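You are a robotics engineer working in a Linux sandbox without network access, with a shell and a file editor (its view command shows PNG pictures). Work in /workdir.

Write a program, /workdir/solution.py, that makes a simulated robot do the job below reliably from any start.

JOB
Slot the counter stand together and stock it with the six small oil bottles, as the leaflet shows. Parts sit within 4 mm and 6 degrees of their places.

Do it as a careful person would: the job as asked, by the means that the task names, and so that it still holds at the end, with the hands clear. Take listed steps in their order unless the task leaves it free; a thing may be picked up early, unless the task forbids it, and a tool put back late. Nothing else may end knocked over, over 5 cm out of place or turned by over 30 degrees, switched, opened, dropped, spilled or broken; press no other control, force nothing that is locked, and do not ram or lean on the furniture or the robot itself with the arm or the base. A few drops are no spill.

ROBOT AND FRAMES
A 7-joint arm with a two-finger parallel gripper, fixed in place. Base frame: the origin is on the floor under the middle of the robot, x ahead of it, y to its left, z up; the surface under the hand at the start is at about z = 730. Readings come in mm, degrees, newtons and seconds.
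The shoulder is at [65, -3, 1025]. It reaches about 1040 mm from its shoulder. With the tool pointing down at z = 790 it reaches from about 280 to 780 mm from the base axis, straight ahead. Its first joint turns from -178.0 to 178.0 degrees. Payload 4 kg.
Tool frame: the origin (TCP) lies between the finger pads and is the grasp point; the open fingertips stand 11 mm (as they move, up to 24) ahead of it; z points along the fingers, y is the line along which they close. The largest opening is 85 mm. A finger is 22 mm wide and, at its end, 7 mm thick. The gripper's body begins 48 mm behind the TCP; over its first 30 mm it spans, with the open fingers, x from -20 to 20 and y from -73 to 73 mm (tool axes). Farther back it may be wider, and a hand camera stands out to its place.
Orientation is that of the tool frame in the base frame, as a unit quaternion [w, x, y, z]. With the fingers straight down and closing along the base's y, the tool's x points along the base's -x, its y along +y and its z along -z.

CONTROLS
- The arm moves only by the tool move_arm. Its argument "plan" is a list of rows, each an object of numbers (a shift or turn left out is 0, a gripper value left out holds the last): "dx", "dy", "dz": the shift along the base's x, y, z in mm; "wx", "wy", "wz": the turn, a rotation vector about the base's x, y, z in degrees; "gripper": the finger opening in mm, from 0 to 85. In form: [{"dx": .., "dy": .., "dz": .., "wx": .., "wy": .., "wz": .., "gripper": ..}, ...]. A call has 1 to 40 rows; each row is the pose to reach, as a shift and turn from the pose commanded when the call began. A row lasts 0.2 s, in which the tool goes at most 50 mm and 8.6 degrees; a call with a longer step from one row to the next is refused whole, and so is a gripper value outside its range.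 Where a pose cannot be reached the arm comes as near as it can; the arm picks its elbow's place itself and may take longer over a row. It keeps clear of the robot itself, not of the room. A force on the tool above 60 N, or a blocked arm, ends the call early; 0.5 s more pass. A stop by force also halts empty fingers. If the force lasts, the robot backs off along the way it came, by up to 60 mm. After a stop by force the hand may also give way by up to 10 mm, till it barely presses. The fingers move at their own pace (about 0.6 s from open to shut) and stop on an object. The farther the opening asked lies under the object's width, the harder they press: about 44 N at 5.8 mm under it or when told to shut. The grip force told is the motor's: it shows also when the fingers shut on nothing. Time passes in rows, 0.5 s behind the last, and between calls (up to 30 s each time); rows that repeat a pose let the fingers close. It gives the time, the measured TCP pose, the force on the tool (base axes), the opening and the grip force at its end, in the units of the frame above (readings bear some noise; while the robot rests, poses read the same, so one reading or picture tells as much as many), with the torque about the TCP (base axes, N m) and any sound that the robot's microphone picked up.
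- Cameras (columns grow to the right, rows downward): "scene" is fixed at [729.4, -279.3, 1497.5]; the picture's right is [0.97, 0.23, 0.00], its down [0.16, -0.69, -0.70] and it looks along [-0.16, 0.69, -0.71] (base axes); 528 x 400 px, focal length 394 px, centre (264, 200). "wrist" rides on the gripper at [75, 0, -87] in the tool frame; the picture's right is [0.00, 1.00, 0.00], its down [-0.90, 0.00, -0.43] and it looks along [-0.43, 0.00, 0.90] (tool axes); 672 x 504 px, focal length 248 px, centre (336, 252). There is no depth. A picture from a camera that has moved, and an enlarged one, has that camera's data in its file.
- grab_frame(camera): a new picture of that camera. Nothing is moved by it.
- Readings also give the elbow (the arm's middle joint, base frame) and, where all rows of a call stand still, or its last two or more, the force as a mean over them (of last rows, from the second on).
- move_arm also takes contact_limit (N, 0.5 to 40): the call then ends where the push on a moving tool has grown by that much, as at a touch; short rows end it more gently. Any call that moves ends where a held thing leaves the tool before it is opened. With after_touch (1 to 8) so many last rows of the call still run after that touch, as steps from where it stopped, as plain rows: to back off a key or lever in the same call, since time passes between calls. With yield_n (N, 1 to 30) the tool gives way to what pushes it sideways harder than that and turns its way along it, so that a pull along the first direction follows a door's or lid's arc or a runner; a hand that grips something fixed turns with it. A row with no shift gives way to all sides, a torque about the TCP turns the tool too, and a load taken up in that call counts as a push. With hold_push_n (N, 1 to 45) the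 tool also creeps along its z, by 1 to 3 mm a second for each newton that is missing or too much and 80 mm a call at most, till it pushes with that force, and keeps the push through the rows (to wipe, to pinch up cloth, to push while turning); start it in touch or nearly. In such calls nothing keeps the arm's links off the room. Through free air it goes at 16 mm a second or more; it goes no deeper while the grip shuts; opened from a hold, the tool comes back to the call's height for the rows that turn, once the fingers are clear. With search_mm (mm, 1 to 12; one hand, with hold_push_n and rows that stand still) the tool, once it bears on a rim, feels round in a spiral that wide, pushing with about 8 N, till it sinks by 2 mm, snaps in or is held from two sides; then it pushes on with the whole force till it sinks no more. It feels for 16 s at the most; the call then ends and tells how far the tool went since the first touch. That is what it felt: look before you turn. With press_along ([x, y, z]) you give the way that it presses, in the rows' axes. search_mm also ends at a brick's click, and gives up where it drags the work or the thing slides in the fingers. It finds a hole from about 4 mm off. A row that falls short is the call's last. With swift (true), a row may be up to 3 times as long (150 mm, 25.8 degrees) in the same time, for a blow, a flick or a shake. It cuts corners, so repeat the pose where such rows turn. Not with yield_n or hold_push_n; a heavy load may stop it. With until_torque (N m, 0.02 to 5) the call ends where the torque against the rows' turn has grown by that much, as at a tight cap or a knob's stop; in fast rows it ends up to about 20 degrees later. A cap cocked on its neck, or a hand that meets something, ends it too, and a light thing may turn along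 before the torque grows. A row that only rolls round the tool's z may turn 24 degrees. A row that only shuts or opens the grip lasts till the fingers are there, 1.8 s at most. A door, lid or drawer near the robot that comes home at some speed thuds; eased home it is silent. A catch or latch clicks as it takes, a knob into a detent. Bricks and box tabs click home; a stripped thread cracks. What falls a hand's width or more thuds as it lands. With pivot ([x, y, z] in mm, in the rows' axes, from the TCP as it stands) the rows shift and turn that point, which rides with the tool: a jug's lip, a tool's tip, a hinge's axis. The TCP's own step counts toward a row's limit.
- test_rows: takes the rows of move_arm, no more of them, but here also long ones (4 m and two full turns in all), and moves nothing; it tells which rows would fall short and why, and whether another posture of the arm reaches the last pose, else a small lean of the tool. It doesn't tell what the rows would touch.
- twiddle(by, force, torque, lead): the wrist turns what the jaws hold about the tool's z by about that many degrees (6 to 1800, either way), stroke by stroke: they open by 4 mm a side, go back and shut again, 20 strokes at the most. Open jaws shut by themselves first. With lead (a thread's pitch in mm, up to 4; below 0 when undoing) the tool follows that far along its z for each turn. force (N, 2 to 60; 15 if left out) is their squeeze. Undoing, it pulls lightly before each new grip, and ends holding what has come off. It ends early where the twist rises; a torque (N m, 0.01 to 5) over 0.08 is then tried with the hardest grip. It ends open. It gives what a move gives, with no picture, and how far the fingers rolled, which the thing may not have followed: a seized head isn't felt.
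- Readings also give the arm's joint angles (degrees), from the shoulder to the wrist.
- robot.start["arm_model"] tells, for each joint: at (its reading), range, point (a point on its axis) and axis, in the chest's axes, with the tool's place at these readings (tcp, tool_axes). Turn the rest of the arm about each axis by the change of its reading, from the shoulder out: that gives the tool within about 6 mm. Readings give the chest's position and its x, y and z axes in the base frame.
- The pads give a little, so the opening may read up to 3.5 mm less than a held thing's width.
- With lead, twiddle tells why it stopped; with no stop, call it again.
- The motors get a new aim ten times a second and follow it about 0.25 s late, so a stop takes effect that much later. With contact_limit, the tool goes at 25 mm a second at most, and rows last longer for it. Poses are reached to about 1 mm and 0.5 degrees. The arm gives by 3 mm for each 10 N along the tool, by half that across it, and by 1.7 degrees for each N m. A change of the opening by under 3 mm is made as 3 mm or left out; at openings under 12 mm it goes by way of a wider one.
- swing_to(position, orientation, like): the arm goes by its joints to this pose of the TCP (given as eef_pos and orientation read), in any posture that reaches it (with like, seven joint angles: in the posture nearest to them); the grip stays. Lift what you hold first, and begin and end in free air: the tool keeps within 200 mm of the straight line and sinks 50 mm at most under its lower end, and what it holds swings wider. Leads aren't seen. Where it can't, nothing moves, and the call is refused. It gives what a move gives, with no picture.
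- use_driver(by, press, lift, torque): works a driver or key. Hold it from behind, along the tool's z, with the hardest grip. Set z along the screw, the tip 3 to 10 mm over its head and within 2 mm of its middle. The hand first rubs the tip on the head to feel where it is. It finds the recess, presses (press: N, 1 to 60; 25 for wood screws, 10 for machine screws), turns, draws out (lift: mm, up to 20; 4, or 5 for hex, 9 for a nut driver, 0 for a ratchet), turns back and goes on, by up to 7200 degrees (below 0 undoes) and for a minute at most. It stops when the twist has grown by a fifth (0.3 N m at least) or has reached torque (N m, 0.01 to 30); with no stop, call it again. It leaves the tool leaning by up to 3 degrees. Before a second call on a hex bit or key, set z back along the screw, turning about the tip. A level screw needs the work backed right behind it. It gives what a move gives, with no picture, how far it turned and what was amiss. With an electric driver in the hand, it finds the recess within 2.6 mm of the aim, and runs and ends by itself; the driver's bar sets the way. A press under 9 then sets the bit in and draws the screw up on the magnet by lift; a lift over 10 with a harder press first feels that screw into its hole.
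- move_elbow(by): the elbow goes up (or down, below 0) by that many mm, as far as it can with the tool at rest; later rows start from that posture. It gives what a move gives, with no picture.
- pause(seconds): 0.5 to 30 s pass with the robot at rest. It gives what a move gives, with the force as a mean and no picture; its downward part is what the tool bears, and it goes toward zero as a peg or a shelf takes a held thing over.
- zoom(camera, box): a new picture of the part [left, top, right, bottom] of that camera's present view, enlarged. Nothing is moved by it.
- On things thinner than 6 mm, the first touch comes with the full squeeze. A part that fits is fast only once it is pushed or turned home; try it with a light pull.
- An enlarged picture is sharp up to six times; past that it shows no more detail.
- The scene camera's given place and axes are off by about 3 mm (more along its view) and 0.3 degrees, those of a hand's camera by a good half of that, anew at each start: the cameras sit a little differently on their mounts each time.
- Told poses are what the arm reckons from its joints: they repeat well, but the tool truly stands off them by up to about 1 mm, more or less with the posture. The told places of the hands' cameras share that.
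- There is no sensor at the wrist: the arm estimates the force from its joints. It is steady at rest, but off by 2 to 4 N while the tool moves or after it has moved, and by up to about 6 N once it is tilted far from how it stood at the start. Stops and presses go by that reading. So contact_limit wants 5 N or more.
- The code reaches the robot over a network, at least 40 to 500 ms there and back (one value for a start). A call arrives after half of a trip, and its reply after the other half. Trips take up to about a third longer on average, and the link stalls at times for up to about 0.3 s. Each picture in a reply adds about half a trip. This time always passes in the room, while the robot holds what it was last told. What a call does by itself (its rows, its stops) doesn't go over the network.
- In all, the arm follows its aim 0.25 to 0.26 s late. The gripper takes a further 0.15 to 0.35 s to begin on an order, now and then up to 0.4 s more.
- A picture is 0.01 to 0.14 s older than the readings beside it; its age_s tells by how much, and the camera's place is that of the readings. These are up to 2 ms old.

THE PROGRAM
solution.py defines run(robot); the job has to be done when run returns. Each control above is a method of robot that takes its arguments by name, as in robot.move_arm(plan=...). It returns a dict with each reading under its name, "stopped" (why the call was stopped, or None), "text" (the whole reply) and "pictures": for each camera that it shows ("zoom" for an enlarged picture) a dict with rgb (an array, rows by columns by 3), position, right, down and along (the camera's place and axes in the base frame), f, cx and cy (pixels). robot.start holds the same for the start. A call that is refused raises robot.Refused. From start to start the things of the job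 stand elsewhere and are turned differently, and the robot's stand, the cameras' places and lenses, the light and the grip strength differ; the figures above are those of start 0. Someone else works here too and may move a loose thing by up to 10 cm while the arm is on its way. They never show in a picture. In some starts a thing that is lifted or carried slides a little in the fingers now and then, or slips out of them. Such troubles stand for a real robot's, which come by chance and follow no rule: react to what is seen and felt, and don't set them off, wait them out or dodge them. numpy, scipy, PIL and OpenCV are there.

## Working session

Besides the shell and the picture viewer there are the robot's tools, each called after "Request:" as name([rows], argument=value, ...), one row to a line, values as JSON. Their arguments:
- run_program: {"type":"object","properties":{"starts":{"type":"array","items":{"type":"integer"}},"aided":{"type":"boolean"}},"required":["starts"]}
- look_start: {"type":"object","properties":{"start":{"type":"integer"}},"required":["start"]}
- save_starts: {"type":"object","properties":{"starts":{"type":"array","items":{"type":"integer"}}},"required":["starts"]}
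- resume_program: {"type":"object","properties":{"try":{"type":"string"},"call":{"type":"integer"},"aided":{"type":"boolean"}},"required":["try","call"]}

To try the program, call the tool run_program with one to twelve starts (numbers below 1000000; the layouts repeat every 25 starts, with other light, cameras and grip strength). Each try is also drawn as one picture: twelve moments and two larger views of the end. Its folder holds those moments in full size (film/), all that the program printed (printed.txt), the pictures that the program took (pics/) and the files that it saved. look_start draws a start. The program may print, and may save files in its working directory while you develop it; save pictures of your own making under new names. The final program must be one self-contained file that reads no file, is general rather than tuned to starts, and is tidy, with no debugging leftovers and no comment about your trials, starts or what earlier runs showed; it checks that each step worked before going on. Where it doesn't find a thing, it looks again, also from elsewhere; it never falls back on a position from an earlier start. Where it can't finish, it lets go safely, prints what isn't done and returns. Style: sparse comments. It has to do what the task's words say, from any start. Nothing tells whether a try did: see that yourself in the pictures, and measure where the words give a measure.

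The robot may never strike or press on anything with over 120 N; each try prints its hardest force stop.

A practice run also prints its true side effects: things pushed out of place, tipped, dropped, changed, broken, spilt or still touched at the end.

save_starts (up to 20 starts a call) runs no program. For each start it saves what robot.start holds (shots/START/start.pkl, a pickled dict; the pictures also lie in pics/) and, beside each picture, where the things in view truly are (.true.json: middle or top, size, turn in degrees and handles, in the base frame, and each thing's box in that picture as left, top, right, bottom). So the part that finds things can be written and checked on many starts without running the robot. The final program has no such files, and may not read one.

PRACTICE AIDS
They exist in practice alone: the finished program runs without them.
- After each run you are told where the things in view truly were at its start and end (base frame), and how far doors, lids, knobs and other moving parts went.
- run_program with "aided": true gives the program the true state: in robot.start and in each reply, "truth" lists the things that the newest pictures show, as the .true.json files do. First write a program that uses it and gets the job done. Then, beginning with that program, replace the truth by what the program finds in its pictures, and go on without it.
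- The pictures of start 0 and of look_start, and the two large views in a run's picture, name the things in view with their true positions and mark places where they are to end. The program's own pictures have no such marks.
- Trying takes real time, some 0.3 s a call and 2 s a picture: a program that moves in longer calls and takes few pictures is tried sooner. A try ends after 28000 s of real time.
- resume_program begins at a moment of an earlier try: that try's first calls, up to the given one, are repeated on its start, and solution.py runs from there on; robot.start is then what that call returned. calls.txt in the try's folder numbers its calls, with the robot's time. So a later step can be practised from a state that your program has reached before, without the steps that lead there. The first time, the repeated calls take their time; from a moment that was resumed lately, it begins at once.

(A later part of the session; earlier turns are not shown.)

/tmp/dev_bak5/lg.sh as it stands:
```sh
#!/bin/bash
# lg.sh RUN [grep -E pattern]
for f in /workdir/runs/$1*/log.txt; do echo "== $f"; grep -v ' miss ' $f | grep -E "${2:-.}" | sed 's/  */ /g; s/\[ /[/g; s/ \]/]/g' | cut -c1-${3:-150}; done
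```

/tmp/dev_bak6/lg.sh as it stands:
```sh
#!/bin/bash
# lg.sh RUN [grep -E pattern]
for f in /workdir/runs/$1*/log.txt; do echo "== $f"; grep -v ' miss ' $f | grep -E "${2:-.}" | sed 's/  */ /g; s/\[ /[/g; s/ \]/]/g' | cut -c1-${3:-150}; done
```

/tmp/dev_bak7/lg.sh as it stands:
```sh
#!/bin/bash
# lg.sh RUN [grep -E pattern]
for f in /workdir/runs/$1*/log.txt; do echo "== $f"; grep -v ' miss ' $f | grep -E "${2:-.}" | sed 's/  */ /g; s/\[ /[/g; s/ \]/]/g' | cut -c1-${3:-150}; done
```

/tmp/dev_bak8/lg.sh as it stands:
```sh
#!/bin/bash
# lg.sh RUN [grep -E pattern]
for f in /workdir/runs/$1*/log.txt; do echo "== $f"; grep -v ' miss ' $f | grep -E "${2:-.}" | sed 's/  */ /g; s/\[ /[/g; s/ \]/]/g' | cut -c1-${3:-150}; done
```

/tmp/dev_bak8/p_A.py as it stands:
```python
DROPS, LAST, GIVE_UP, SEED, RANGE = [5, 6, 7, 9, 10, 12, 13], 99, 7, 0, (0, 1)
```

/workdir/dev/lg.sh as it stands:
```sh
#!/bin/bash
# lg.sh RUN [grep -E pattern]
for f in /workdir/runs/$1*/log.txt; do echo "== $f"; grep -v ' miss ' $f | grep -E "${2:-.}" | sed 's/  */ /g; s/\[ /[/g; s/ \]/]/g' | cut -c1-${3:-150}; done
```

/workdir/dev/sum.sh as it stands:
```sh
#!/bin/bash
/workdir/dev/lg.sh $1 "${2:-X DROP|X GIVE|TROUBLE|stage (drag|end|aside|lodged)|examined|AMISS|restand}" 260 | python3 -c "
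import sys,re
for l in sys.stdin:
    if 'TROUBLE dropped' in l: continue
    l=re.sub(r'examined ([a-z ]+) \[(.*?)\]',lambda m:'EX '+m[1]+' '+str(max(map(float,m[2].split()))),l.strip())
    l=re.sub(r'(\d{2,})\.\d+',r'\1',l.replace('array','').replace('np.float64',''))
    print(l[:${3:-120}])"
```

```bash
cd /workdir; sed -n 85,110p dev/f_site.py; ls runs | tail -12; dev/sum.sh 035 | cut -c1-140 | head -150
```

```text
        log('  arc', round(min(slack(within_reach(T)) for T in line)), posture(goal).round()) if twisted(arm.aim) or twisted(goal) else 0  #dbg
        near = shifted(goal, z=min(90., line[-1][2, 3] - goal[2, 3]))
        arm.run(path(arm.aim, line[0], 25) + line[1:] + path(line[-1], near, 25))
        if near[2, 3] > goal[2, 3] + .1 and arm.feel(goal, 15, 12):
            raise Trouble('something is in the way')

    def straighten(self):
        """Rise, and take the posture with the elbow up."""
        arm = self.arm
        arm.follow([within_reach(T) for T in path(arm.aim, shifted(arm.aim, z=max(0., 1090 - arm.aim[2, 3])), 30)])
        if arm.pose[2, 3] < 1000:
            raise Trouble('the hand cannot rise')
        arm.fingers(30)
        goal = station(480, bearing(arm.aim), 1090)
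        arm.swing(goal, posture(goal))

    def picture(self, around=None):
        """A wrist picture, enlarged around some points if these are given."""
        self.arm.rest()
        if around is None:
            picture = self.robot.grab_frame(camera='wrist')['pictures']['wrist']
        else:
            size = np.array(self.wide['rgb'].shape[1::-1])
            q = apply(inv(self.arm.pose @ MOUNT @ self.lens), around)
            pixels = q[:, :2] / np.maximum(q[:, 2:], 1) * self.wide['f'] + (self.wide['cx'], self.wide['cy'])
            low, high = (pixels.min(0) - 14).clip(0, size), (pixels.max(0) + 14).clip(0, size)
033_start33
034_start26
034_start27
034_start28
034_start30
034_start34
034_start35
035_start25
035_start29
035_start31
035_start32
035_start33
== /workdir/runs/035_start25/log.txt
[18|63] TROUBLE the stand is not where it was None
[23|81] restand [(0.98, (551), (376)), (0.44, (525), (412)), (0.41, (589), (326))]
[82|401] X DROP green rail 16 18 [522 344 913]
[95|446] EX green rail 1.83 [532 353 840] [0.17 -0.98 0.01] err [1. 0.6 0.6] tilt 90
[98|455] stage aside green rail 2
[107|495] EX green rail 1.89 [526 143 732] [-0. -1. -0.05] err [0.8 -0.7 -0.8] tilt 90
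[107|495] stage end green rail 3
[116|537] EX green rail 1.51 [456 475 847] [-0.93 -0.37 0.01] err [-0.6 1.3 0.] tilt 90
[116|537] stage aside green rail 4
[131|615] X DROP yellow rail 9 14 [420 398 893]
[144|660] EX yellow rail 1.87 [421 398 790] [0. -0. 1.] err [-1.8 -0.9 -0.1] tilt 0
[161|746] X DROP green bottle 8 18 [637 198 882]
[174|791] EX green bottle 1.32 [560 148 749] [0.38 -0.92 -0.06] err [-0.8 -0.1 -1.1] tilt 90
[177|800] stage aside green bottle 2
[187|868] X DROP green bottle 15 17 [571 335 1031]
[200|914] EX green bottle 1.36 [729 431 749] [0.02 0.99 -0.1] err [1.8 -0.2 -0.5] tilt 90
[203|923] stage aside green bottle 2
[213|990] X DROP yellow bottle 5 12 [306 416 861]
[226|1035] EX yellow bottle 1.29 [238 449 748] [0.5 0.86 -0.05] err [0.2 0.1 -2.6] tilt 90
[229|1044] stage aside yellow bottle 2
[242|1122] stage lodged green bottle 4
[244|1136] TROUBLE the green bottle was not gripped None
[257|1178] EX green bottle 1.58 [538 382. 870] [0. -0. 1.] err [0.3 -1.5 -0.7] tilt 0
[260|1187] stage lodged green bottle 5
[265|1224] X DROP yellow bottle 8 19 [410 516 905]
[278|1269] EX yellow bottle 1.3 [579 561 748] [0.01 -1. -0.06] err [1.7 -0.3 -1.3] tilt 90
[281|1278] stage drag yellow bottle [-4.6 -14 0.] 12 lean 48
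[285|1304] EX yellow bottle 1.27 [574 547 749] [-1. 0. -0.] err [0. -1.9 -2.3] tilt 90
[285|1304] stage aside yellow bottle 3
[292|1343] EX yellow bottle 1.41 [298 422 748] [0.73 -0.68 -0.07] err [0.9 0.9 -0.6] tilt 90
[292|1343] stage aside yellow bottle 4
[292|1348] TROUBLE the arm was stopped: it fell short None
[305|1390] EX yellow bottle 1.39 [298 422 749] [0.69 -0.72 -0.08] err [0.8 1. -0.6] tilt 90
[308|1399] stage aside yellow bottle 5
[308|1404] TROUBLE the arm was stopped: it fell short None
[321|1446] EX yellow bottle 1.39 [298 422 749] [0.7 -0.71 -0.08] err [0.9 1.1 -0.5] tilt 90
[324|1455] stage aside yellow bottle 6
[324|1460] TROUBLE the arm was stopped: it fell short None
[337|1502] EX yellow bottle 1.25 [298 423 749] [0.69 -0.73 -0.] err [0.8 1.1 -1.9] tilt 90
[340|1511] stage aside yellow bottle 7
[340|1516] TROUBLE the arm was stopped: it fell short None
[353|1558] EX yellow bottle 1.39 [298 422 749] [0.01 -1. -0.08] err [1.4 0.2 -0.6] tilt 90
[356|1567] stage aside yellow bottle 8
[356|1572] TROUBLE the arm was stopped: it fell short None
[369|1614] EX yellow bottle 1.42 [298 422 748] [0.68 -0.73 -0.07] err [1. 0.7 -0.7] tilt 90
[372|1623] stage aside yellow bottle 9
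[372|1628] TROUBLE the arm was stopped: it fell short None
[372|1628] X GIVE UP yellow bottle
[383|1672] X DROP sign board 6 18 [680 250 930]
[396|1717] EX sign board 1.74 [646 280 743] [-0. 0.9 0.43] err [0.2 0.7 -1.5] tilt 66
[399|1726] stage drag sign board [-9.91 -11 0.] 12 lean 35
[403|1752] EX sign board 1.71 [637 269 743] [-0. 0.92 0.39] err [0.2 0.7 -1.6] tilt 68
[403|1752] stage drag sign board [-5.77 -13 0.] 12 lean 35
[407|1778] EX sign board 1.52 [635 262 732] [-0. -1. 0.02] err [0. -0.3 -1.1] tilt 90
[407|1778] stage drag sign board [-10 -11 0.] 12 lean 35
[411|1804] EX sign board 1.47 [625 252 734] [0. -1. 0.04] err [0.4 1. -2.2] tilt 90
[411|1804] stage drag sign board [-14 3.24 0.] 12 lean 48
[415|1830] EX sign board 1.69 [621 253 732] [0. -1. -0.01] err [0.5 -0.2 -2.] tilt 90
[415|1830] stage drag sign board [-13 -6.89 0.] 12 lean 35
[419|1856] EX sign board 1.61 [614 248 732] [0. -1. -0.02] err [0.2 -0.2 -1.9] tilt 90
[419|1856] stage drag sign board [-0.7 -14 0.] 12 lean 20
[423|1882] EX sign board 1.7 [613 235. 733] [-0. -1. 0.03] err [-0.2 0.1 -1.1] tilt 90
[423|1882] stage drag sign board [-96 -108 0.] 12 lean 20
[427|1909] EX sign board 1.65 [518 127 733] [-0. -1. 0.04] err [-0.4 -0.1 -1.5] tilt 90
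[427|1909] stage end sign board 9
[430|1927] TROUBLE the arm was stopped: it fell short ('sign board', ([440, 382 , 943]))
[430|1927] X GIVE UP sign board
[430|1935] TROUBLE the hand cannot rise None
[430|1936] TROUBLE the hand cannot rise None
[430|1937] TROUBLE the hand cannot rise None
[430|1938] TROUBLE the hand cannot rise None
[430|1939] TROUBLE the hand cannot rise None
[430|1940] TROUBLE the hand cannot rise None
[430|1941] TROUBLE the hand cannot rise None
[430|1942] TROUBLE the hand cannot rise None
[430|1943] TROUBLE the hand cannot rise None
[430|1944] TROUBLE the hand cannot rise None
[430|1945] TROUBLE the hand cannot rise None
[430|1946] TROUBLE the hand cannot rise None
== /workdir/runs/035_start29/log.txt
[60|271] X DROP green rail 13 14 [600 267 940]
[73|316] EX green rail 1.74 [600 267 859] [-0.01 -0.02 1.] err [-0.3 1.1 -0.2] tilt 2
[76|325] stage lodged green rail 2
[85|376] X DROP yellow rail 3 11 [423 435 796]
[98|421] EX yellow rail 1.82 [430 424 756] [0. -1. -0.] err [0.3 0.6 -1.5] tilt 90
[101|430] stage end yellow rail 2
[110|471] EX yellow rail 1.56 [480 380 847] [-0.93 -0.37 -0.] err [0.3 -1. -0.3] tilt 90
[110|471] stage aside yellow rail 3
[129|574] X DROP green bottle 5 15 [653 21 870]
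[142|619] EX green bottle 1.27 [642 -53 748] [-0.39 -0.92 -0.04] err [0.7 -0.5 -1.5] tilt 90
[145|628] stage aside green bottle 2
[155|694] X DROP green bottle 4 17 [834 85 834]
[174|780] X DROP yellow bottle 17 18 [615 333 892]
[187|825] EX yellow bottle 1.7 [614 333 827] [-0. -0. 1.] err [0.4 -0.8 0.1] tilt 0
[190|834] stage lodged yellow bottle 2
[193|855] stage lodged green bottle 2
[203|918] TROUBLE a part slipped out of the fingers ('yellow bottle', ([130, 422. , 811]))
[217|976] X DROP yellow bottle 16 20 [464 284 889]
[233|1051] X DROP sign board 12 12 [653 209 1014]
[246|1096] EX sign board 1.44 [652 208 956] [0. 0.01 1.] err [0.8 -0.9 0.4] tilt 0
[249|1105] stage lodged sign board 2
== /workdir/runs/035_start31/log.txt
[62|302] X DROP green rail 6 17 [630 158 841]
[75|347] EX green rail 1.82 [603 235 733] [-0. -1. 0.09] err [0.6 0.1 -0.6] tilt 90
[78|356] stage drag green rail [-16 -41 0.] 12 lean 35
[82|383] EX green rail 1.9 [586 193 733] [-0. -1. 0.] err [0.7 0.8 -1.] tilt 90
[82|383] stage end green rail 3
[91|425] EX green rail 1.43 [624 91 847] [-0.92 -0.38 0.] err [-0.5 0.8 -0.7] tilt 90
[91|425] stage aside green rail 4
[106|500] X DROP yellow rail 4 17 [319 468 833]
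[119|545] EX yellow rail 1.8 [344 456 756] [-0. 1. -0.] err [0.7 -0.7 0.2] tilt 90
[122|554] stage end yellow rail 2
[131|595] EX yellow rail 1.57 [299 456 848] [0.93 -0.37 -0.] err [-0.4 -0.8 -0.] tilt 90
[131|595] stage aside yellow rail 3
[150|698] X DROP green bottle 16 17 [529 363 981]
[163|743] EX green bottle 1.47 [528 363 871] [-0. -0. 1.] err [0.7 0.8 -1.7] tilt 0
[166|752] stage lodged green bottle 2
[171|790] X DROP green bottle 8 17 [671 189 919]
[184|835] EX green bottle 1.31 [733 256 748] [0.93 -0.37 -0.06] err [0.3 0.6 0.2] tilt 90
[187|844] stage aside green bottle 2
[194|881] EX green bottle 1.32 [212 573 749] [0.39 0.92 -0.07] err [-0.8 -0.5 -0.2] tilt 90
[194|881] stage aside green bottle 3
[201|920] EX green bottle 1.31 [524 126 749] [-0.42 0.91 -0.05] err [-1. -0.7 -0.1] tilt 90
[201|920] stage aside green bottle 4
[201|925] TROUBLE the arm was stopped: it fell short None
[214|967] EX green bottle 1.33 [524 127 749] [-0.47 0.88 0.] err [-0.9 -0.9 -0.9] tilt 90
[217|976] stage aside green bottle 5
[217|981] TROUBLE the arm was stopped: it fell short None
[230|1023] EX green bottle 1.37 [524 126 748] [0.33 0.94 -0.06] err [-1. 0.5 0.] tilt 90
[233|1032] stage aside green bottle 6
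[233|1037] TROUBLE the arm was stopped: it fell short None
[246|1079] EX green bottle 1.27 [524 126 748] [0.36 0.93 -0.05] err [-1. 0.6 -0.2] tilt 90
[249|1088] stage aside green bottle 7
[249|1093] TROUBLE the arm was stopped: it fell short None
[262|1135] EX green bottle 1.39 [524 126 749] [-0.39 -0.92 -0.06] err [1. -0.3 -0.] tilt 90
[265|1144] stage aside green bottle 8
[265|1149] TROUBLE the arm was stopped: it fell short None
[278|1191] EX green bottle 1.3 [524 127 749] [0. 1. 0.] err [-1.1 -0.6 -1.] tilt 90
[281|1200] stage aside green bottle 9
[284|1222] X GIVE UP green bottle
[286|1238] X DROP yellow bottle 3 14 [212 456 822]
[310|1352] X DROP yellow bottle 11 22 [344 455 887]
[319|1390] TROUBLE the yellow bottle is not where it was None
[329|1432] TROUBLE the yellow bottle was not gripped None
[339|1474] TROUBLE the yellow bottle was not gripped None
[348|1509] TROUBLE the yellow bottle is not where it was None
[357|1544] TROUBLE the yellow bottle is not where it was None
[366|1579] TROUBLE the yellow bottle is not where it was None
[375|1614] TROUBLE the yellow bottle is not where it was None
```

```bash
cd /workdir; dev/sum.sh 035 | cut -c1-140 | tail -n +151; echo; awk -F'[][|]' '$3>=1343 && $3<=1349' runs/035_start25/log.txt | sed 's/  */ /g' | cut -c1-220; echo; awk -F'[][|]' '$3>=1909 && $3<=1938' runs/035_start25/log.txt | sed 's/  */ /g' | cut -c1-260
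```

```text
[384|1649] TROUBLE the yellow bottle is not where it was None
[384|1649] X GIVE UP yellow bottle
[399|1728] X DROP sign board 15 17 [565 371 1007]
[412|1773] EX sign board 1.58 [643 375 786] [-0.47 -0.88 -0.] err [0.7 -0.4 0.1] tilt 91
[415|1782] stage end sign board 2
[418|1798] TROUBLE the arm was stopped: it fell short ('sign board', ([503, 351, 1023]))
[418|1803] TROUBLE the arm was stopped: it fell short None
[431|1846] EX sign board 1.56 [628 402 784] [0.42 0.89 0.17] err [-0.5 0.7 -0.6] tilt 81
[434|1855] AMISS green bottle True [-1.43 1.69 1.15 0.55 0.41 0.]
[434|1855] AMISS green bottle True [-1.54 1.12 1.2 0.47 0.04 -0.]
[447|1897] EX sign board 1.56 [628 402 784] [0.42 0.89 0.17] err [-0.3 1. -0.6] tilt 81
[451|1909] EX green bottle 1.41 [727 357 748] [0.4 -0.91 -0.1] err [-0.5 -0.4 -1.2] tilt 90
[456|1934] TROUBLE something is in the way ('green bottle', ([493, 406, 912]))
[470|1988] EX sign board 1.54 [628 402 784] [-0.42 -0.89 0.17] err [0.7 0.2 -0.6] tilt 81
[474|2000] EX green bottle 1.25 [725 356 749] [-0.39 0.92 0.] err [0.9 -0.1 -3.] tilt 90
[479|2025] TROUBLE something is in the way ('green bottle', ([493, 407, 912]))
[493|2079] EX sign board 1.55 [628 402 784] [-0.42 -0.89 0.17] err [0.5 0.2 -0.4] tilt 81
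[497|2091] EX green bottle 1.42 [727 357 748] [0.7 -0.7 -0.09] err [-0.4 -0.6 -1.3] tilt 90
[502|2116] TROUBLE something is in the way ('green bottle', ([493, 407, 912]))
[516|2170] EX sign board 1.57 [628 403 784] [-0.42 -0.89 0.17] err [0.6 -0.2 -1.2] tilt 81
[520|2182] EX green bottle 1.3 [525 369 835] [0.53 -0.84 -0.08] err [-0.7 -0.5 -1.] tilt 94
[523|2191] stage drag green bottle [-4.84 14 0.] 12 lean 20
[527|2217] EX green bottle 1.33 [519 383 836] [-1. 0. -0.01] err [-0.1 0.7 -1.6] tilt 90
[527|2217] stage drag green bottle [-4.94 14 0.] 12 lean 20
[531|2243] EX green bottle 1.37 [515 395 836] [-1. -0.04 -0.] err [-0.3 1.3 -1.6] tilt 90
[531|2243] stage aside green bottle 7
[544|2320] stage end sign board 3
[547|2336] TROUBLE the arm was stopped: it fell short ('sign board', ([477, 363, 1059]))
[560|2386] EX sign board 0.32 [1183 5.57 822] [0.62 -0.08 -0.78] err [651 133 475] tilt 169
[564|2398] EX sign board 0.98 [465 399 845] [0. -0.19 -0.98] err [0.8 -1. 0.1] tilt 169
[567|2407] stage aside sign board 4
[570|2424] TROUBLE the arm was stopped: it fell short ('sign board', ([367, 324, 937]))
[570|2429] TROUBLE the arm was stopped: it fell short None
[570|2430] TROUBLE the hand cannot rise None
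[570|2431] TROUBLE the hand cannot rise None
[570|2432] TROUBLE the hand cannot rise None
[570|2432] X GIVE UP sign board
[570|2433] TROUBLE the hand cannot rise None
[570|2434] TROUBLE the hand cannot rise None
[570|2435] TROUBLE the hand cannot rise None
[570|2436] TROUBLE the hand cannot rise None
[570|2437] TROUBLE the hand cannot rise None
[570|2438] TROUBLE the hand cannot rise None
[570|2439] TROUBLE the hand cannot rise None
[570|2440] TROUBLE the hand cannot rise None
[570|2441] TROUBLE the hand cannot rise None
[570|2442] TROUBLE the hand cannot rise None
[570|2443] TROUBLE the hand cannot rise None
[570|2444] TROUBLE the hand cannot rise None
== /workdir/runs/035_start32/log.txt
[60|274] X DROP green rail 11 16 [594 217 885]
[73|319] EX green rail 1.74 [595 216 791] [-0. 0.01 1.] err [0.9 1.1 -1.3] tilt 0
[86|378] X DROP yellow rail 4 16 [391 422 805]
[99|423] EX yellow rail 1.85 [372 432 757] [0. 1. 0.] err [-1.6 -1. -0.] tilt 90
[102|432] stage end yellow rail 2
[111|474] EX yellow rail 1.49 [624 48 848] [-0.93 -0.37 0.] err [0.1 -0.2 -1.1] tilt 90
[111|474] stage aside yellow rail 3
[130|578] X DROP green bottle 14 16 [602 311 1006]
[143|623] EX green bottle 1.22 [446 561 748] [0.34 -0.94 -0.04] err [-1.5 -0.6 -1.3] tilt 90
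[146|632] AMISS green bottle True [0.49 2.7 -1.92 0.18 -1.25 -0.]
[159|674] EX green bottle 1.09 [446 562 748] [0.33 -0.94 -0.04] err [-1.3 -0.7 -1.2] tilt 90
[163|686] EX green bottle 0.86 [606 397 786] [-0.34 -0.28 -0.9] err [-0.4 -1. -0.1] tilt 153
[166|695] stage drag green bottle [55 50 0.] 12 lean 35
[170|721] EX green bottle 0.89 [607 399 786] [-0.46 0.01 -0.89] err [-0.9 0.5 -0.1] tilt 151
[170|721] stage drag green bottle [55 50 0.] 12 lean 35
[174|747] EX green bottle 0.9 [607 399 786] [-0.06 -0.47 -0.88] err [-0.2 -1. 0.6] tilt 150
[174|747] stage drag green bottle [54 51 0.] 12 lean 35
[178|773] EX green bottle 0.9 [607 399 785] [-0.33 -0.35 -0.88] err [-0.7 -0.8 0.1] tilt 150
[178|773] stage drag green bottle [54 51 0.] 12 lean 35
[182|799] EX green bottle 0.9 [607 399 785] [-0.39 -0.3 -0.87] err [-0.4 -0.6 -0.3] tilt 150
[182|799] stage drag green bottle [54 51 0.] 12 lean 35
[186|825] EX green bottle 0.94 [608 400 785] [-0.32 -0.38 -0.87] err [-0.7 -0.9 0.2] tilt 149
[186|825] stage drag green bottle [53 52 0.] 12 lean 35
[190|851] EX green bottle 0.96 [607 400 784] [-0. -0.5 -0.86] err [0.3 -1.6 -0.4] tilt 149
[190|851] stage drag green bottle [53 52 0.] 12 lean 35
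[194|877] EX green bottle 0.99 [607 399 785] [-0.41 0.28 -0.87] err [-0.9 0.1 -0.3] tilt 149
[194|877] stage drag green bottle [54 51 0.] 12 lean 35
[198|903] EX green bottle 0.96 [607 400 785] [0.05 -0.5 -0.87] err [-0.4 -0.9 0.] tilt 149
[198|903] X GIVE UP green bottle
[198|903] stage drag green bottle [53 52 0.] 12 lean 35
[202|929] EX green bottle 0.99 [608 399 785] [0.01 -0.51 -0.86] err [0.2 -0.5 1.1] tilt 148
[202|929] stage drag green bottle [53 52 0.] 12 lean 20
[206|955] EX green bottle 0.92 [607 395 785] [-0.28 -0.38 -0.88] err [-0.2 -1.1 0.1] tilt 151
[206|955] stage drag green bottle [51 54 0.] 12 lean 20
[210|981] EX green bottle 0.93 [608 395 786] [0.02 -0.47 -0.88] err [0. -0.7 0.4] tilt 151
[210|981] stage drag green bottle [50 55 0.] 12 lean 20
[214|1007] EX green bottle 0.97 [609 394 785] [0.47 0.05 -0.88] err [0.9 0.5 0.3] tilt 151
[214|1007] stage drag green bottle [49 56 0.] 12 lean 20
[218|1033] EX green bottle 0.88 [609 392 786] [0.02 -0.46 -0.89] err [0.4 -0.8 -0.3] tilt 151
[218|1033] stage drag green bottle [46 59 0.] 12 lean 20
[222|1059] EX green bottle 0.94 [609 392 786] [-0.35 -0.3 -0.89] err [-0.1 -0.3 -0.4] tilt 151
[222|1059] stage drag green bottle [44 60 0.] 12 lean 20
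[226|1085] EX green bottle 0.93 [610 391 785] [-0.46 0.04 -0.89] err [-1.6 -0. -0.4] tilt 151
[226|1085] stage drag green bottle [43 61 0.] 12 lean 20
[230|1111] EX green bottle 0.92 [609 390 786] [0.08 -0.44 -0.89] err [1. -0.4 -0.2] tilt 152
[230|1111] X GIVE UP green bottle
[230|1111] stage drag green bottle [41 62 0.] 12 lean 20
[234|1137] EX green bottle 0.91 [609 388 786] [-0.32 -0.29 -0.9] err [-0.4 -1.3 0.3] tilt 153
[234|1137] stage drag green bottle [38 64 0.] 12 lean 20
[238|1163] EX green bottle 0.46 [547 540 765] [0.03 0.79 -0.61] err [46. 42 84] tilt 90
[238|1163] stage aside green bottle 3
[239|1175] TROUBLE the green bottle was not gripped None
[249|1218] X DROP green bottle 12 18 [640 172 926]
[262|1263] EX green bottle 1.18 [446 562 749] [-0.38 0.93 -0.04] err [1.6 0.4 -1.2] tilt 90
[265|1272] stage aside green bottle 5
[266|1284] TROUBLE the green bottle was not gripped None
[279|1326] EX green bottle 1.21 [446 561 748] [0.46 0.89 -0.04] err [1.5 -0.7 -1.2] tilt 90
[282|1335] stage aside green bottle 6
[292|1403] X DROP yellow bottle 7 8 [487 309 897]
[305|1448] EX yellow bottle 1.55 [488 309 828] [-0. -0. 1.] err [-0.8 -0.2 -0.2] tilt 0
[308|1457] stage lodged yellow bottle 2
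[318|1522] X DROP yellow bottle 6 22 [289 460 834]
[334|1597] X DROP sign board 4 17 [647 122 846]
[347|1642] EX sign board 1.65 [647 132 753] [-0.08 0.9 -0.42] err [-0.8 -0. 1.5] tilt 114
[350|1651] stage drag sign board [-131 -60 0.] 12 lean 20
[354|1678] EX sign board 1.47 [599 114 750] [0.06 -0.92 -0.38] err [0.8 -0.1 0.6] tilt 112
[354|1678] stage end sign board 3
[363|1723] EX sign board 1.42 [410 351 848] [-0.93 -0.37 0.] err [0.1 0. -1.5] tilt 90
[363|1723] stage aside sign board 4
== /workdir/runs/035_start33/log.txt
[54|236] X DROP green rail 5 16 [678 62 840]
[67|281] EX green rail 1.71 [658 95 756] [-0. 1. 0.02] err [-1.1 -0.8 -0.4] tilt 90
[70|290] stage end green rail 2
[79|334] EX green rail 1.32 [374 297 848] [-0.93 -0.37 -0.01] err [-0.4 1.8 -0.7] tilt 90
[79|334] stage aside green rail 3
[103|429] stage lodged green rail 5
[110|472] X DROP yellow rail 11 16 [463 241 891]
[123|517] EX yellow rail 1.82 [438 162 730] [0. 1. -0.06] err [-0.5 2.1 0.8] tilt 90
[126|526] stage end yellow rail 2
[135|568] EX yellow rail 1.52 [313 348 847] [0.93 -0.37 -0.01] err [-0.4 -1.7 -1.5] tilt 90
[135|568] stage aside yellow rail 3
[154|672] X DROP green bottle 6 16 [780 139 943]
[173|758] X DROP green bottle 2 16 [712 -60 827]
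[192|844] X DROP yellow bottle 9 11 [507 267 936]
[205|889] EX yellow bottle 1.49 [508 268 834] [-0. 0.01 1.] err [0.5 1.5 -0.1] tilt 0
[220|970] X DROP yellow bottle 14 23 [448 294 937]
[233|1015] EX yellow bottle 1.15 [374 330 761] [-0.72 -0.66 0.22] err [0.3 -1.1 -3.1] tilt 77
[236|1024] stage aside yellow bottle 2
[247|1092] X DROP sign board 9 16 [652 186 961]
[260|1137] EX sign board 1.48 [667 24 755] [0. 1. -0.05] err [-0.5 -0. -1.8] tilt 90
[263|1146] stage end sign board 2
[272|1188] EX sign board 1.49 [375 299 848] [-0.93 -0.37 -0.] err [0. 1.1 -0.3] tilt 90
[272|1188] stage aside sign board 3

[292|1343] hull yellow bottle 0.82 [300.63 423.33 750.05] err [-1.2 0.7 -2.7] tilt 90
[292|1343] hull yellow bottle 0.82 [301.44 423.29 751.61] err [ 3.1 -1.1 -2.7] tilt 90
[292|1343] hull yellow bottle 0.45 [335.58 472.3 977.04] err [ 19.4 160.6 128.4] tilt 0
[292|1343] hull yellow bottle 0.45 [217.67 443.22 997.37] err [ 68. 14. 252.9] tilt 90
[292|1343] hull yellow bottle 0.43 [356.81 362.95 997.79] err [ 74.8 21.3 174.4] tilt 0
[292|1343] hull yellow bottle 0.4 [271.22 383.24 976.87] err [ 59.9 -172.5 135.5] tilt 0
[292|1343] examined yellow bottle [1.24 0.98 1.41 0.94 0.56 0.15] [298.21 422.17 748.96] [ 0.73 -0.68 -0.07] err [ 0.9 0.9 -0.6] tilt 90
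[292|1343] X advance 12 yellow bottle 4
[292|1343] plan 6.6
[292|1343] stage aside yellow bottle 4
[292|1344] miss [-0.05 -0.48 0.56] [ 0.09 0.1 -0.14] F [ 0.6 -1.1 0.7] [0.17, 0.15, -0.02] j [57.7, 26.0, -4.1, 64.9, 1.8, 84.2, -1.1] 
[292|1345] fingers 30 30.1 
[292|1346] swing [59.3, 23.0, -1.4, 69.3, 0.5, 87.5, -0.2] [60. 23. 0. 69. 0. 88. 0.] [-0.18 -0.17 -0.36 0.04 0.16 0.13] 
[292|1346] pick yellow bottle [-14.5 0. 120.07] lean 25 [60. 69. 0. 46. -0. 90. -1.]
[292|1347] fingers 42 41.9 
[292|1348] miss [ -2.61 -6.51 117.57] [ 2.86 -1.51 -0.14] F [-0.6 -1.5 1.3] [0.35, -0.27, -0.15] j [61.8, 54.1, 7.9, 30.5, -6.0, 117.4, 1.6] 
[292|1348] TROUBLE the arm was stopped: it fell short None
[292|1349] miss [ 16.63 26.61 -73.04] [ 3.03 -1.54 -0.05] F [ 0.4 -1.1 0.7] [0.08, -0.12, -0.18] j [59.7, 53.9, -0.4, 30.3, -0.2, 117.5, -0.9] 

[427|1909] hull sign board 0.64 [518.92 127.06 735. ] err [ 0.7 -1.9 -1. ] tilt 90
[427|1909] hull sign board 0.36 [313.61 189.95 766.76] err [201.9 -58.7 56.5] tilt 90
[427|1909] hull sign board 0.26 [410.86 -22.49 831.02] err [ -42.5 -104.6 -175. ] tilt 90
[427|1909] hull sign board 0.21 [493.93 189.77 958.65] err [ 37.4 -62.6 -224.3] tilt 90
[427|1909] hull sign board 0.2 [556.17 146.42 961.08] err [ 30.4 -227.2 -35.6] tilt 90
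[427|1909] hull sign board 0.19 [500.19 29.02 975.47] err [ 89.8 143.4 -199.8] tilt 90
[427|1909] hull sign board 0.17 [568.93 -86.68 788.31] err [-197.8 107.9 0.7] tilt 90
[427|1909] hull sign board 0.15 [525.24 22.78 937.64] err [ 21.1 -227.5 -19.6] tilt 90
[427|1909] hull sign board 0.15 [454.18 285.66 894.83] err [ 39.5 231.4 -28. ] tilt 90
[427|1909] hull sign board 0.09 [556.49 219.55 862.44] err [115.7 -76.3 -87.8] tilt 90
[427|1909] examined sign board [1.65 1.41 1.65 1.44 0.02 0.02 1.1 1.06 1.08 1.1 ] [518.26 127.32 733.01] [-0. -1. 0.04] err [-0.4 -0.1 -1.5] tilt 90
[427|1909] X advance 13 sign board 9
[427|1909] plan 7.5
[427|1909] stage end sign board 9
[427|1910] miss [-0.5 0.41 -0.6 ] [0.07 0.23 0.22] F [-0.4 -0.6 1.3] [0.14, -0.03, -0.03] j [12.5, 25.0, -4.8, 66.7, 2.0, 83.6, -1.2] 
[427|1911] fingers 30 30.1 
[427|1912] swing [15.1, 23.2, -0.6, 68.9, 0.4, 87.7, 0.0] [16. 23. 0. 69. 0. 88. 0.] [-0.11 -0.19 -0.3 -0.14 0.21 -0.08] 
[427|1912] pick sign board [ -3.64 -20.02 27.5 ] lean 38 [ -1. 47. 0. 131. -135. 37. -2.]
[427|1913] fingers 75.0 75.2 
[427|1913] arc 96 [ -1. 39. 0. 132. -126. 32. -12.]
[427|1914] miss [ 0.27 -0.19 -0.4 ] [ 0.23 0.01 -0.26] F [-0.3 0.3 -1.1] [0.09, 0.04, -0.07] j [-19.2, 27.4, -0.7, 108.8, -65.0, 70.2, -15.0] 
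[427|1915] miss [-0.52 -0.04 -0.62] [-0. -0.04 0.15] F [0. 0.4 0. ] [-0.27, 0.1, 0.2] j [-1.8, 23.9, -0.6, 128.4, -93.2, 25.5, -48.6] 
[427|1916] miss [ 0.38 0.16 -0.52] [ 0.03 -0.03 0.05] F [-0.1 -1.1 2.2] [-0.16, 0.28, 0.1] j [3.8, 39.1, 6.9, 131.5, -121.9, 35.4, -17.1] 
[428|1918] sight [-2.96 0.59 0. 0. 0. 0.19] 0.76 err [ 2.6 0. -2.1] tilt 90
[428|1919] miss [-0.04 0.32 0.62] [-0. -0.04 -0.04] F [-0.4 -0.5 1. ] [0.08, 0.04, 0.05] j [3.9, 39.8, 7.4, 132.1, -122.8, 36.5, -15.6] 
[428|1920] miss [ 0.36 0.02 -0.08] [-0. -0.04 -0.04] F [-0.1 0.5 0.5] [-0.31, 0.03, 0.11] j [5.6, 47.2, 9.8, 131.9, -129.0, 42.5, -8.9] 
[430|1923] sight [-0.03 -0.24 0. 0. 0. -0.25] 0.57 err [ 2.6 0. -1.8] tilt 90
[430|1924] fingers 0 54.7 
[430|1924] width 54.7 [-0.1 -0.1 0.8] 40.7
[430|1925] miss [ 0.26 -0.78 -0.38] [ 0.07 -0.13 -0.15] F [-0.2 0. -1.4] [-0.01, 0.15, -0.11] j [4.7, 42.8, 8.7, 132.1, -125.3, 39.1, -12.9] 
[430|1925] arc -25 [ 77. 63. 0. 51. 47. 90. -122.]
[430|1926] miss [ 0.17 -0.45 -0.39] [ 0.06 0.26 -0.25] F [ 0.4 -0.8 -1.2] [0.53, 0.22, -0.02] j [9.7, 45.5, -1.2, 77.9, -39.3, 84.5, -65.6] 
[430|1927] miss [ 12.36 -44.02 8.61] [10.65 18.58 -9.31] F [-0.2 -0.8 0.8] [0.32, -0.12, 0.0] j [45.4, 60.7, 2.4, 27.5, -3.8, 117.5, -81.4] 
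[430|1927] TROUBLE the arm was stopped: it fell short ('sign board', array([440.68, 382.8 , 943.23]))
[430|1927] X GIVE UP sign board
[430|1929] miss [ 11.96 -45.12 -15.09] [11.14 18.54 -9.37] F [-0.1 -0.9 0. ] [0.19, -0.29, 0.1] j [44.1, 60.4, -2.8, 27.3, 0.0, 117.8, -82.8] 
[430|1930] miss [ 11.06 -44.12 10.51] [11.02 18.63 -9.17] F [-0.5 0.5 1.5] [0.07, -0.15, 0.06] j [44.1, 61.6, -2.6, 38.2, 0.0, 105.7, -82.5] stopped in row 32: the force on the tool changed by as much as was asked; the commanded pose now lies on the row's line
[430|1931] fingers 75.0 75.5 
[430|1932] miss [ 0.25 -0. 0.72] [ 0.09 -0.06 -0.12] F [ 1. -0.3 0.4] [0.3, -0.09, -0.25] j [47.0, 64.6, -2.6, 23.7, -1.3, 117.0, -85.6] 
[430|1934] X LIES sign board [415.0, 402.0, 810.0] 141.0 56 in stand [-90. -46. 80.]
[430|1934] X LIES small palm oil bottle [445.0, 346.0, 817.0] -25.0 55 in stand [-28. -56. 87.]
[430|1934] X LIES small palm oil bottle [298.0, 422.0, 749.0] -31.0 90 in stand [-177. -127. 19.]
[430|1935] miss [ 35.7 38.42 -144.84] [ 0.03 -0.53 -0.13] F [ 0. -0.4 1.9] [0.28, -0.15, -0.04] j [47.1, 63.6, -2.4, 24.1, -1.2, 117.3, -85.7] 
[430|1935] TROUBLE the hand cannot rise None
[430|1936] miss [ 35.8 38.52 -144.54] [ 0.07 -0.42 -0.16] F [ 0.2 -0.3 2. ] [0.29, -0.2, -0.03] j [47.1, 63.6, -2.5, 24.0, -1.2, 117.3, -85.7] 
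[430|1936] TROUBLE the hand cannot rise None
[430|1937] miss [ 35.8 38.52 -144.64] [ 0.07 -0.42 -0.16] F [ 0.1 -0.3 1.8] [0.28, -0.21, -0.03] j [47.1, 63.6, -2.5, 24.0, -1.2, 117.3, -85.7] 
[430|1937] TROUBLE the hand cannot rise None
[430|1938] miss [ 35.9 38.52 -144.54] [ 0.07 -0.42 -0.16] F [ 0. -0.3 1.9] [0.27, -0.22, -0.02] j [47.1, 63.6, -2.5, 24.0, -1.2, 117.3, -85.7] 
[430|1938] TROUBLE the hand cannot rise None
```

```bash
cd /workdir; cat dev/p_drop.py dev/p_A.py dev/z_dbg.py; awk -F'[][|]' '$3>=920 && $3<=926' runs/035_start31/log.txt | sed 's/  */ /g' | cut -c1-220
```

```text
_ALL = list(STEPS)
_rng = [None]
_armed = [None]
_adv1, _run1, _travel1, _pend1 = Job.advance, Arm.run, Site.travel, Job.pending
def adv(self, seat):
    if _rng[0] is None:
        _rng[0] = np.random.default_rng(int(self.wide['rgb'].sum()) % 100000 + SEED)
    k = _ALL.index(seat)
    _armed[0] = k if k in DROPS else None
    log('X advance', k, seat.shape.name, self.tries[seat])
    try:
        _adv1(self, seat)
    finally:
        _armed[0] = None
def travel(self, goal):
    if self.load and _armed[0] is not None:
        k = _armed[0]; _armed[0] = None; DROPS.remove(k)
        def cut(arm, poses):
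            Arm.run = _run1
            n = 1 + int(_rng[0].uniform(*RANGE) * len(poses))
            _run1(arm, poses[:n])
            arm.fingers(self.grip.opening)
            log('X DROP', self.load.shape.name, n, len(poses), self.carried().middle())
            raise Slipped('dropped')
        Arm.run = cut
    _travel1(self, goal)
def pend(self):
    while True:
        seat = _pend1(self)
        if seat and _ALL.index(seat) > LAST:
            raise SystemExit
        if seat and max(self.tries[seat], self.tries[seat, 'look']) >= GIVE_UP:
            log('X GIVE UP', seat.shape.name); print('gave up', seat.shape.name)
            if _ALL.index(seat) < 5:
                raise SystemExit
            STEPS.remove(seat); self.placed.pop(seat, None)
            continue
        return seat
Job.advance, Site.travel, Job.pending = adv, travel, pend
_run0 = run
def run(robot):
    try:
        _run0(robot)
    except SystemExit:
        pass
def tell(job):
    job.robot.pause(seconds=2)
    r = job.robot.grab_frame(camera='scene')
    for t in r.get('truth') or []:
        if t['name'] in _NAMES and t['tilt'] > 6:
            log('X LIES', t['name'], t['centre'], t['yaw'], t['tilt'], 'in stand', apply(inv(job.base), t['centre']).round())
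DROPS, LAST, GIVE_UP, SEED, RANGE = [5, 6, 8, 9, 10, 12, 13], 99, 9, 0, (0.1, 1)


import pickle, time, resource
_STATES = {}
_ALLSTEPS = list(STEPS)
np.set_printoptions(precision=2, suppress=True, linewidth=200)
_LOG, _VIEWS, _MARKS, _TRUTH, _CALLS = [], [], [], [[]], []
_NAMES = {'stand foot': FOOT, 'side panel': PANEL, 'cross brace': BRACE, 'yellow price rail': YELLOW_RAIL,
          'green price rail': GREEN_RAIL, 'sign board': SIGN, 'bottle shelf': SHELF,
          'small palm oil bottle': YELLOW_BOTTLE, 'small coconut oil bottle': GREEN_BOTTLE}


def log(*a):
    _LOG.append(f'[{len(_VIEWS)}|{len(_CALLS)}] ' + ' '.join(str(x) for x in a))


def keep(job, view):
    view.index = len(_VIEWS)
    _VIEWS.append((dict(rgb=cv2.imencode('.jpg', view.rgb.astype(np.uint8), [1, 97, cv2.IMWRITE_JPEG_SAMPLING_FACTOR, cv2.IMWRITE_JPEG_SAMPLING_FACTOR_444])[1], told=view.told, pose=view.pose, f=view.f, centre=view.centre, wood=view.wood), job.arm.reply.get('time'), job.load and job.load.shape.name, job.load and job.load.pose, job.base, job.arm.width))


def mark(view, shape, pose, others=()):
    i = view.index
    e = Edges(view, shape, pose, 1, others)
    _MARKS.append((i, shape.name, pose, e.pixels))


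def snap(job):
    _STATES[len(_CALLS)] = dict(base=job.base, ground=job.ground, racks=[t.pose for t in job.racks], loose=[(KIT.index(t.shape), t.pose) for t in job.loose],
                                placed={_ALLSTEPS.index(s): T for s, T in job.placed.items()})


def truth(job, shape):
    return [(t['centre'], t['yaw'], t['tilt']) for t in _TRUTH[-1] if _NAMES.get(t['name']) is shape]


def off(job, shape, pose):
    d = [(np.array(c) - apply(pose, shape.middle), tilt) for c, yaw, tilt in truth(job, shape)]
    if not d:
        return ''
    e, tilt = min(d, key=lambda d: norm(d[0]))
    return f'err {(e @ pose[:3, :3]).round(1)} tilt {tilt}'


class Spy:
    def __init__(self, robot):
        self.robot, self.start, self.Refused = robot, robot.start, robot.Refused

    def __getattr__(self, name):
        def call(**k):
            r = getattr(self.robot, name)(**k)
            _CALLS.append(name)
            if name in ('zoom', 'grab_frame'):
                _TRUTH.append(r.get('truth') or [])
            if 'sound' in r.get('text', '') or 'heard' in r.get('text', ''):
                log('   SOUND', [l for l in r['text'].splitlines() if 'sound' in l or 'heard' in l])
            return r
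        return call


def dump(job):
    open('log.txt', 'w').write('\n'.join(_LOG) + '\n')
    V = [dict(v, width=w,
              time=t, held=h, grip=g, base=b) for v, t, h, g, b, w in _VIEWS]
    pickle.dump((V, _MARKS), open('views.pkl', 'wb'))
    pickle.dump(_TRUTH[1:], open('truth.pkl', 'wb'))
    print([l[:90] for l in _LOG if 'TROUBLE' in l][:6], len(job.placed), 'done')
    print('views', len(V), 'time', job.arm.reply.get('time'), 'cpu', round(time.process_time()), 'MB', resource.getrusage(0).ru_maxrss // 1024)
    pickle.dump(_STATES, open('states.pkl', 'wb'))


def tell(job):
    job.robot.pause(seconds=2)
    r = job.robot.grab_frame(camera='scene')
    for t in r.get('truth') or []:
        if t['name'] in _NAMES and t['tilt'] > 3:
            log('   LIES', t['name'], t['centre'], t['yaw'], t['tilt'])
            print('lies', t['name'], t['centre'], t['tilt'])


def built_truth(job):
    out = []
    for t in _TRUTH[-1]:
        p = apply(inv(job.base), t['centre'])
        if t['name'] in _NAMES and t['name'] != 'stand foot' and 'bottle' not in t['name'][-6:] and abs(p[0]) < 125 and abs(p[1]) < 95:
            out.append(f"{t['name'][:2]}({p[0]:.0f},{t['centre'][2]:.0f})t{t['tilt']}")
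    return ' '.join(out)
[201|920] hull green bottle 0.81 [524.18 128.83 754.8 ] err [ 0.2 -6.5 -0.8] tilt 90
[201|920] hull green bottle 0.81 [525.6 127.84 754.92] err [-5.8 -2. -0.8] tilt 90
[201|920] hull green bottle 0.45 [ 533.06 53.3 1001.61] err [ 67.7 34.3 251.8] tilt 90
[201|920] hull green bottle 0.43 [ 532.91 53.42 1001.67] err [ -5.6 76.3 251.6] tilt 90
[201|920] hull green bottle 0.43 [579.92 154.03 974.43] err [-28.8 17.1 231.3] tilt 90
[201|920] hull green bottle 0.42 [579.78 153.99 974.26] err [-29.7 -23.5 230.4] tilt 90
[201|920] hull green bottle 0.42 [ 490.98 120.79 1015.06] err [ -9.9 55.3 262.3] tilt 90
[201|920] hull green bottle 0.41 [ 490.79 120.91 1015.81] err [ 55.7 -13.9 262.8] tilt 90
[201|920] hull green bottle 0.4 [490.41 148.91 957.22] err [ 75.2 195.1 -37. ] tilt 90
[201|920] hull green bottle 0.4 [527.95 210.5 923.57] err [-139.3 -42.1 -72.6] tilt 0
[201|920] examined green bottle [1.31 0.75 1.31 0.75 0.39 0.17] [524.18 126.8 749.19] [-0.42 0.91 -0.05] err [-1. -0.7 -0.1] tilt 90
[201|920] X advance 9 green bottle 4
[201|920] plan 7.7
[201|920] stage aside green bottle 4
[201|921] miss [-0.06 0.16 -0.14] [0.2 0.03 0.09] F [ 0. -2. -0.7] [0.33, 0.23, 0.06] j [13.1, 25.1, -3.6, 66.4, 1.4, 83.6, -0.7] 
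[201|922] fingers 30 30.0 
[201|923] swing [15.1, 23.1, -0.1, 69.2, -0.1, 87.5, 0.5] [16. 23. 0. 69. -0. 88. 0.] [-0.67 0.39 0.24 0.2 0.26 -0.23] 
[201|923] pick green bottle [-14.5 0. 120.07] lean 29 [19. 71. 0. 43. 0. 95. 33.]
[201|924] fingers 42 42.0 
[201|925] miss [-11.43 -7.75 125.49] [ 1.49 -5.91 -7.78] F [0. 1.7 0.7] [-0.17, 0.17, 0.13] j [15.7, 53.0, -2.0, 32.3, -0.2, 117.4, 27.2] 
[201|925] TROUBLE the arm was stopped: it fell short None
[201|926] miss [ 33.53 7.16 -66.04] [ 1.63 -6.49 -7.82] F [-2.5 1.9 -0.7] [-0.23, -0.26, 0.12] j [14.3, 52.6, -7.7, 32.3, 3.8, 117.4, 25.3] 
```

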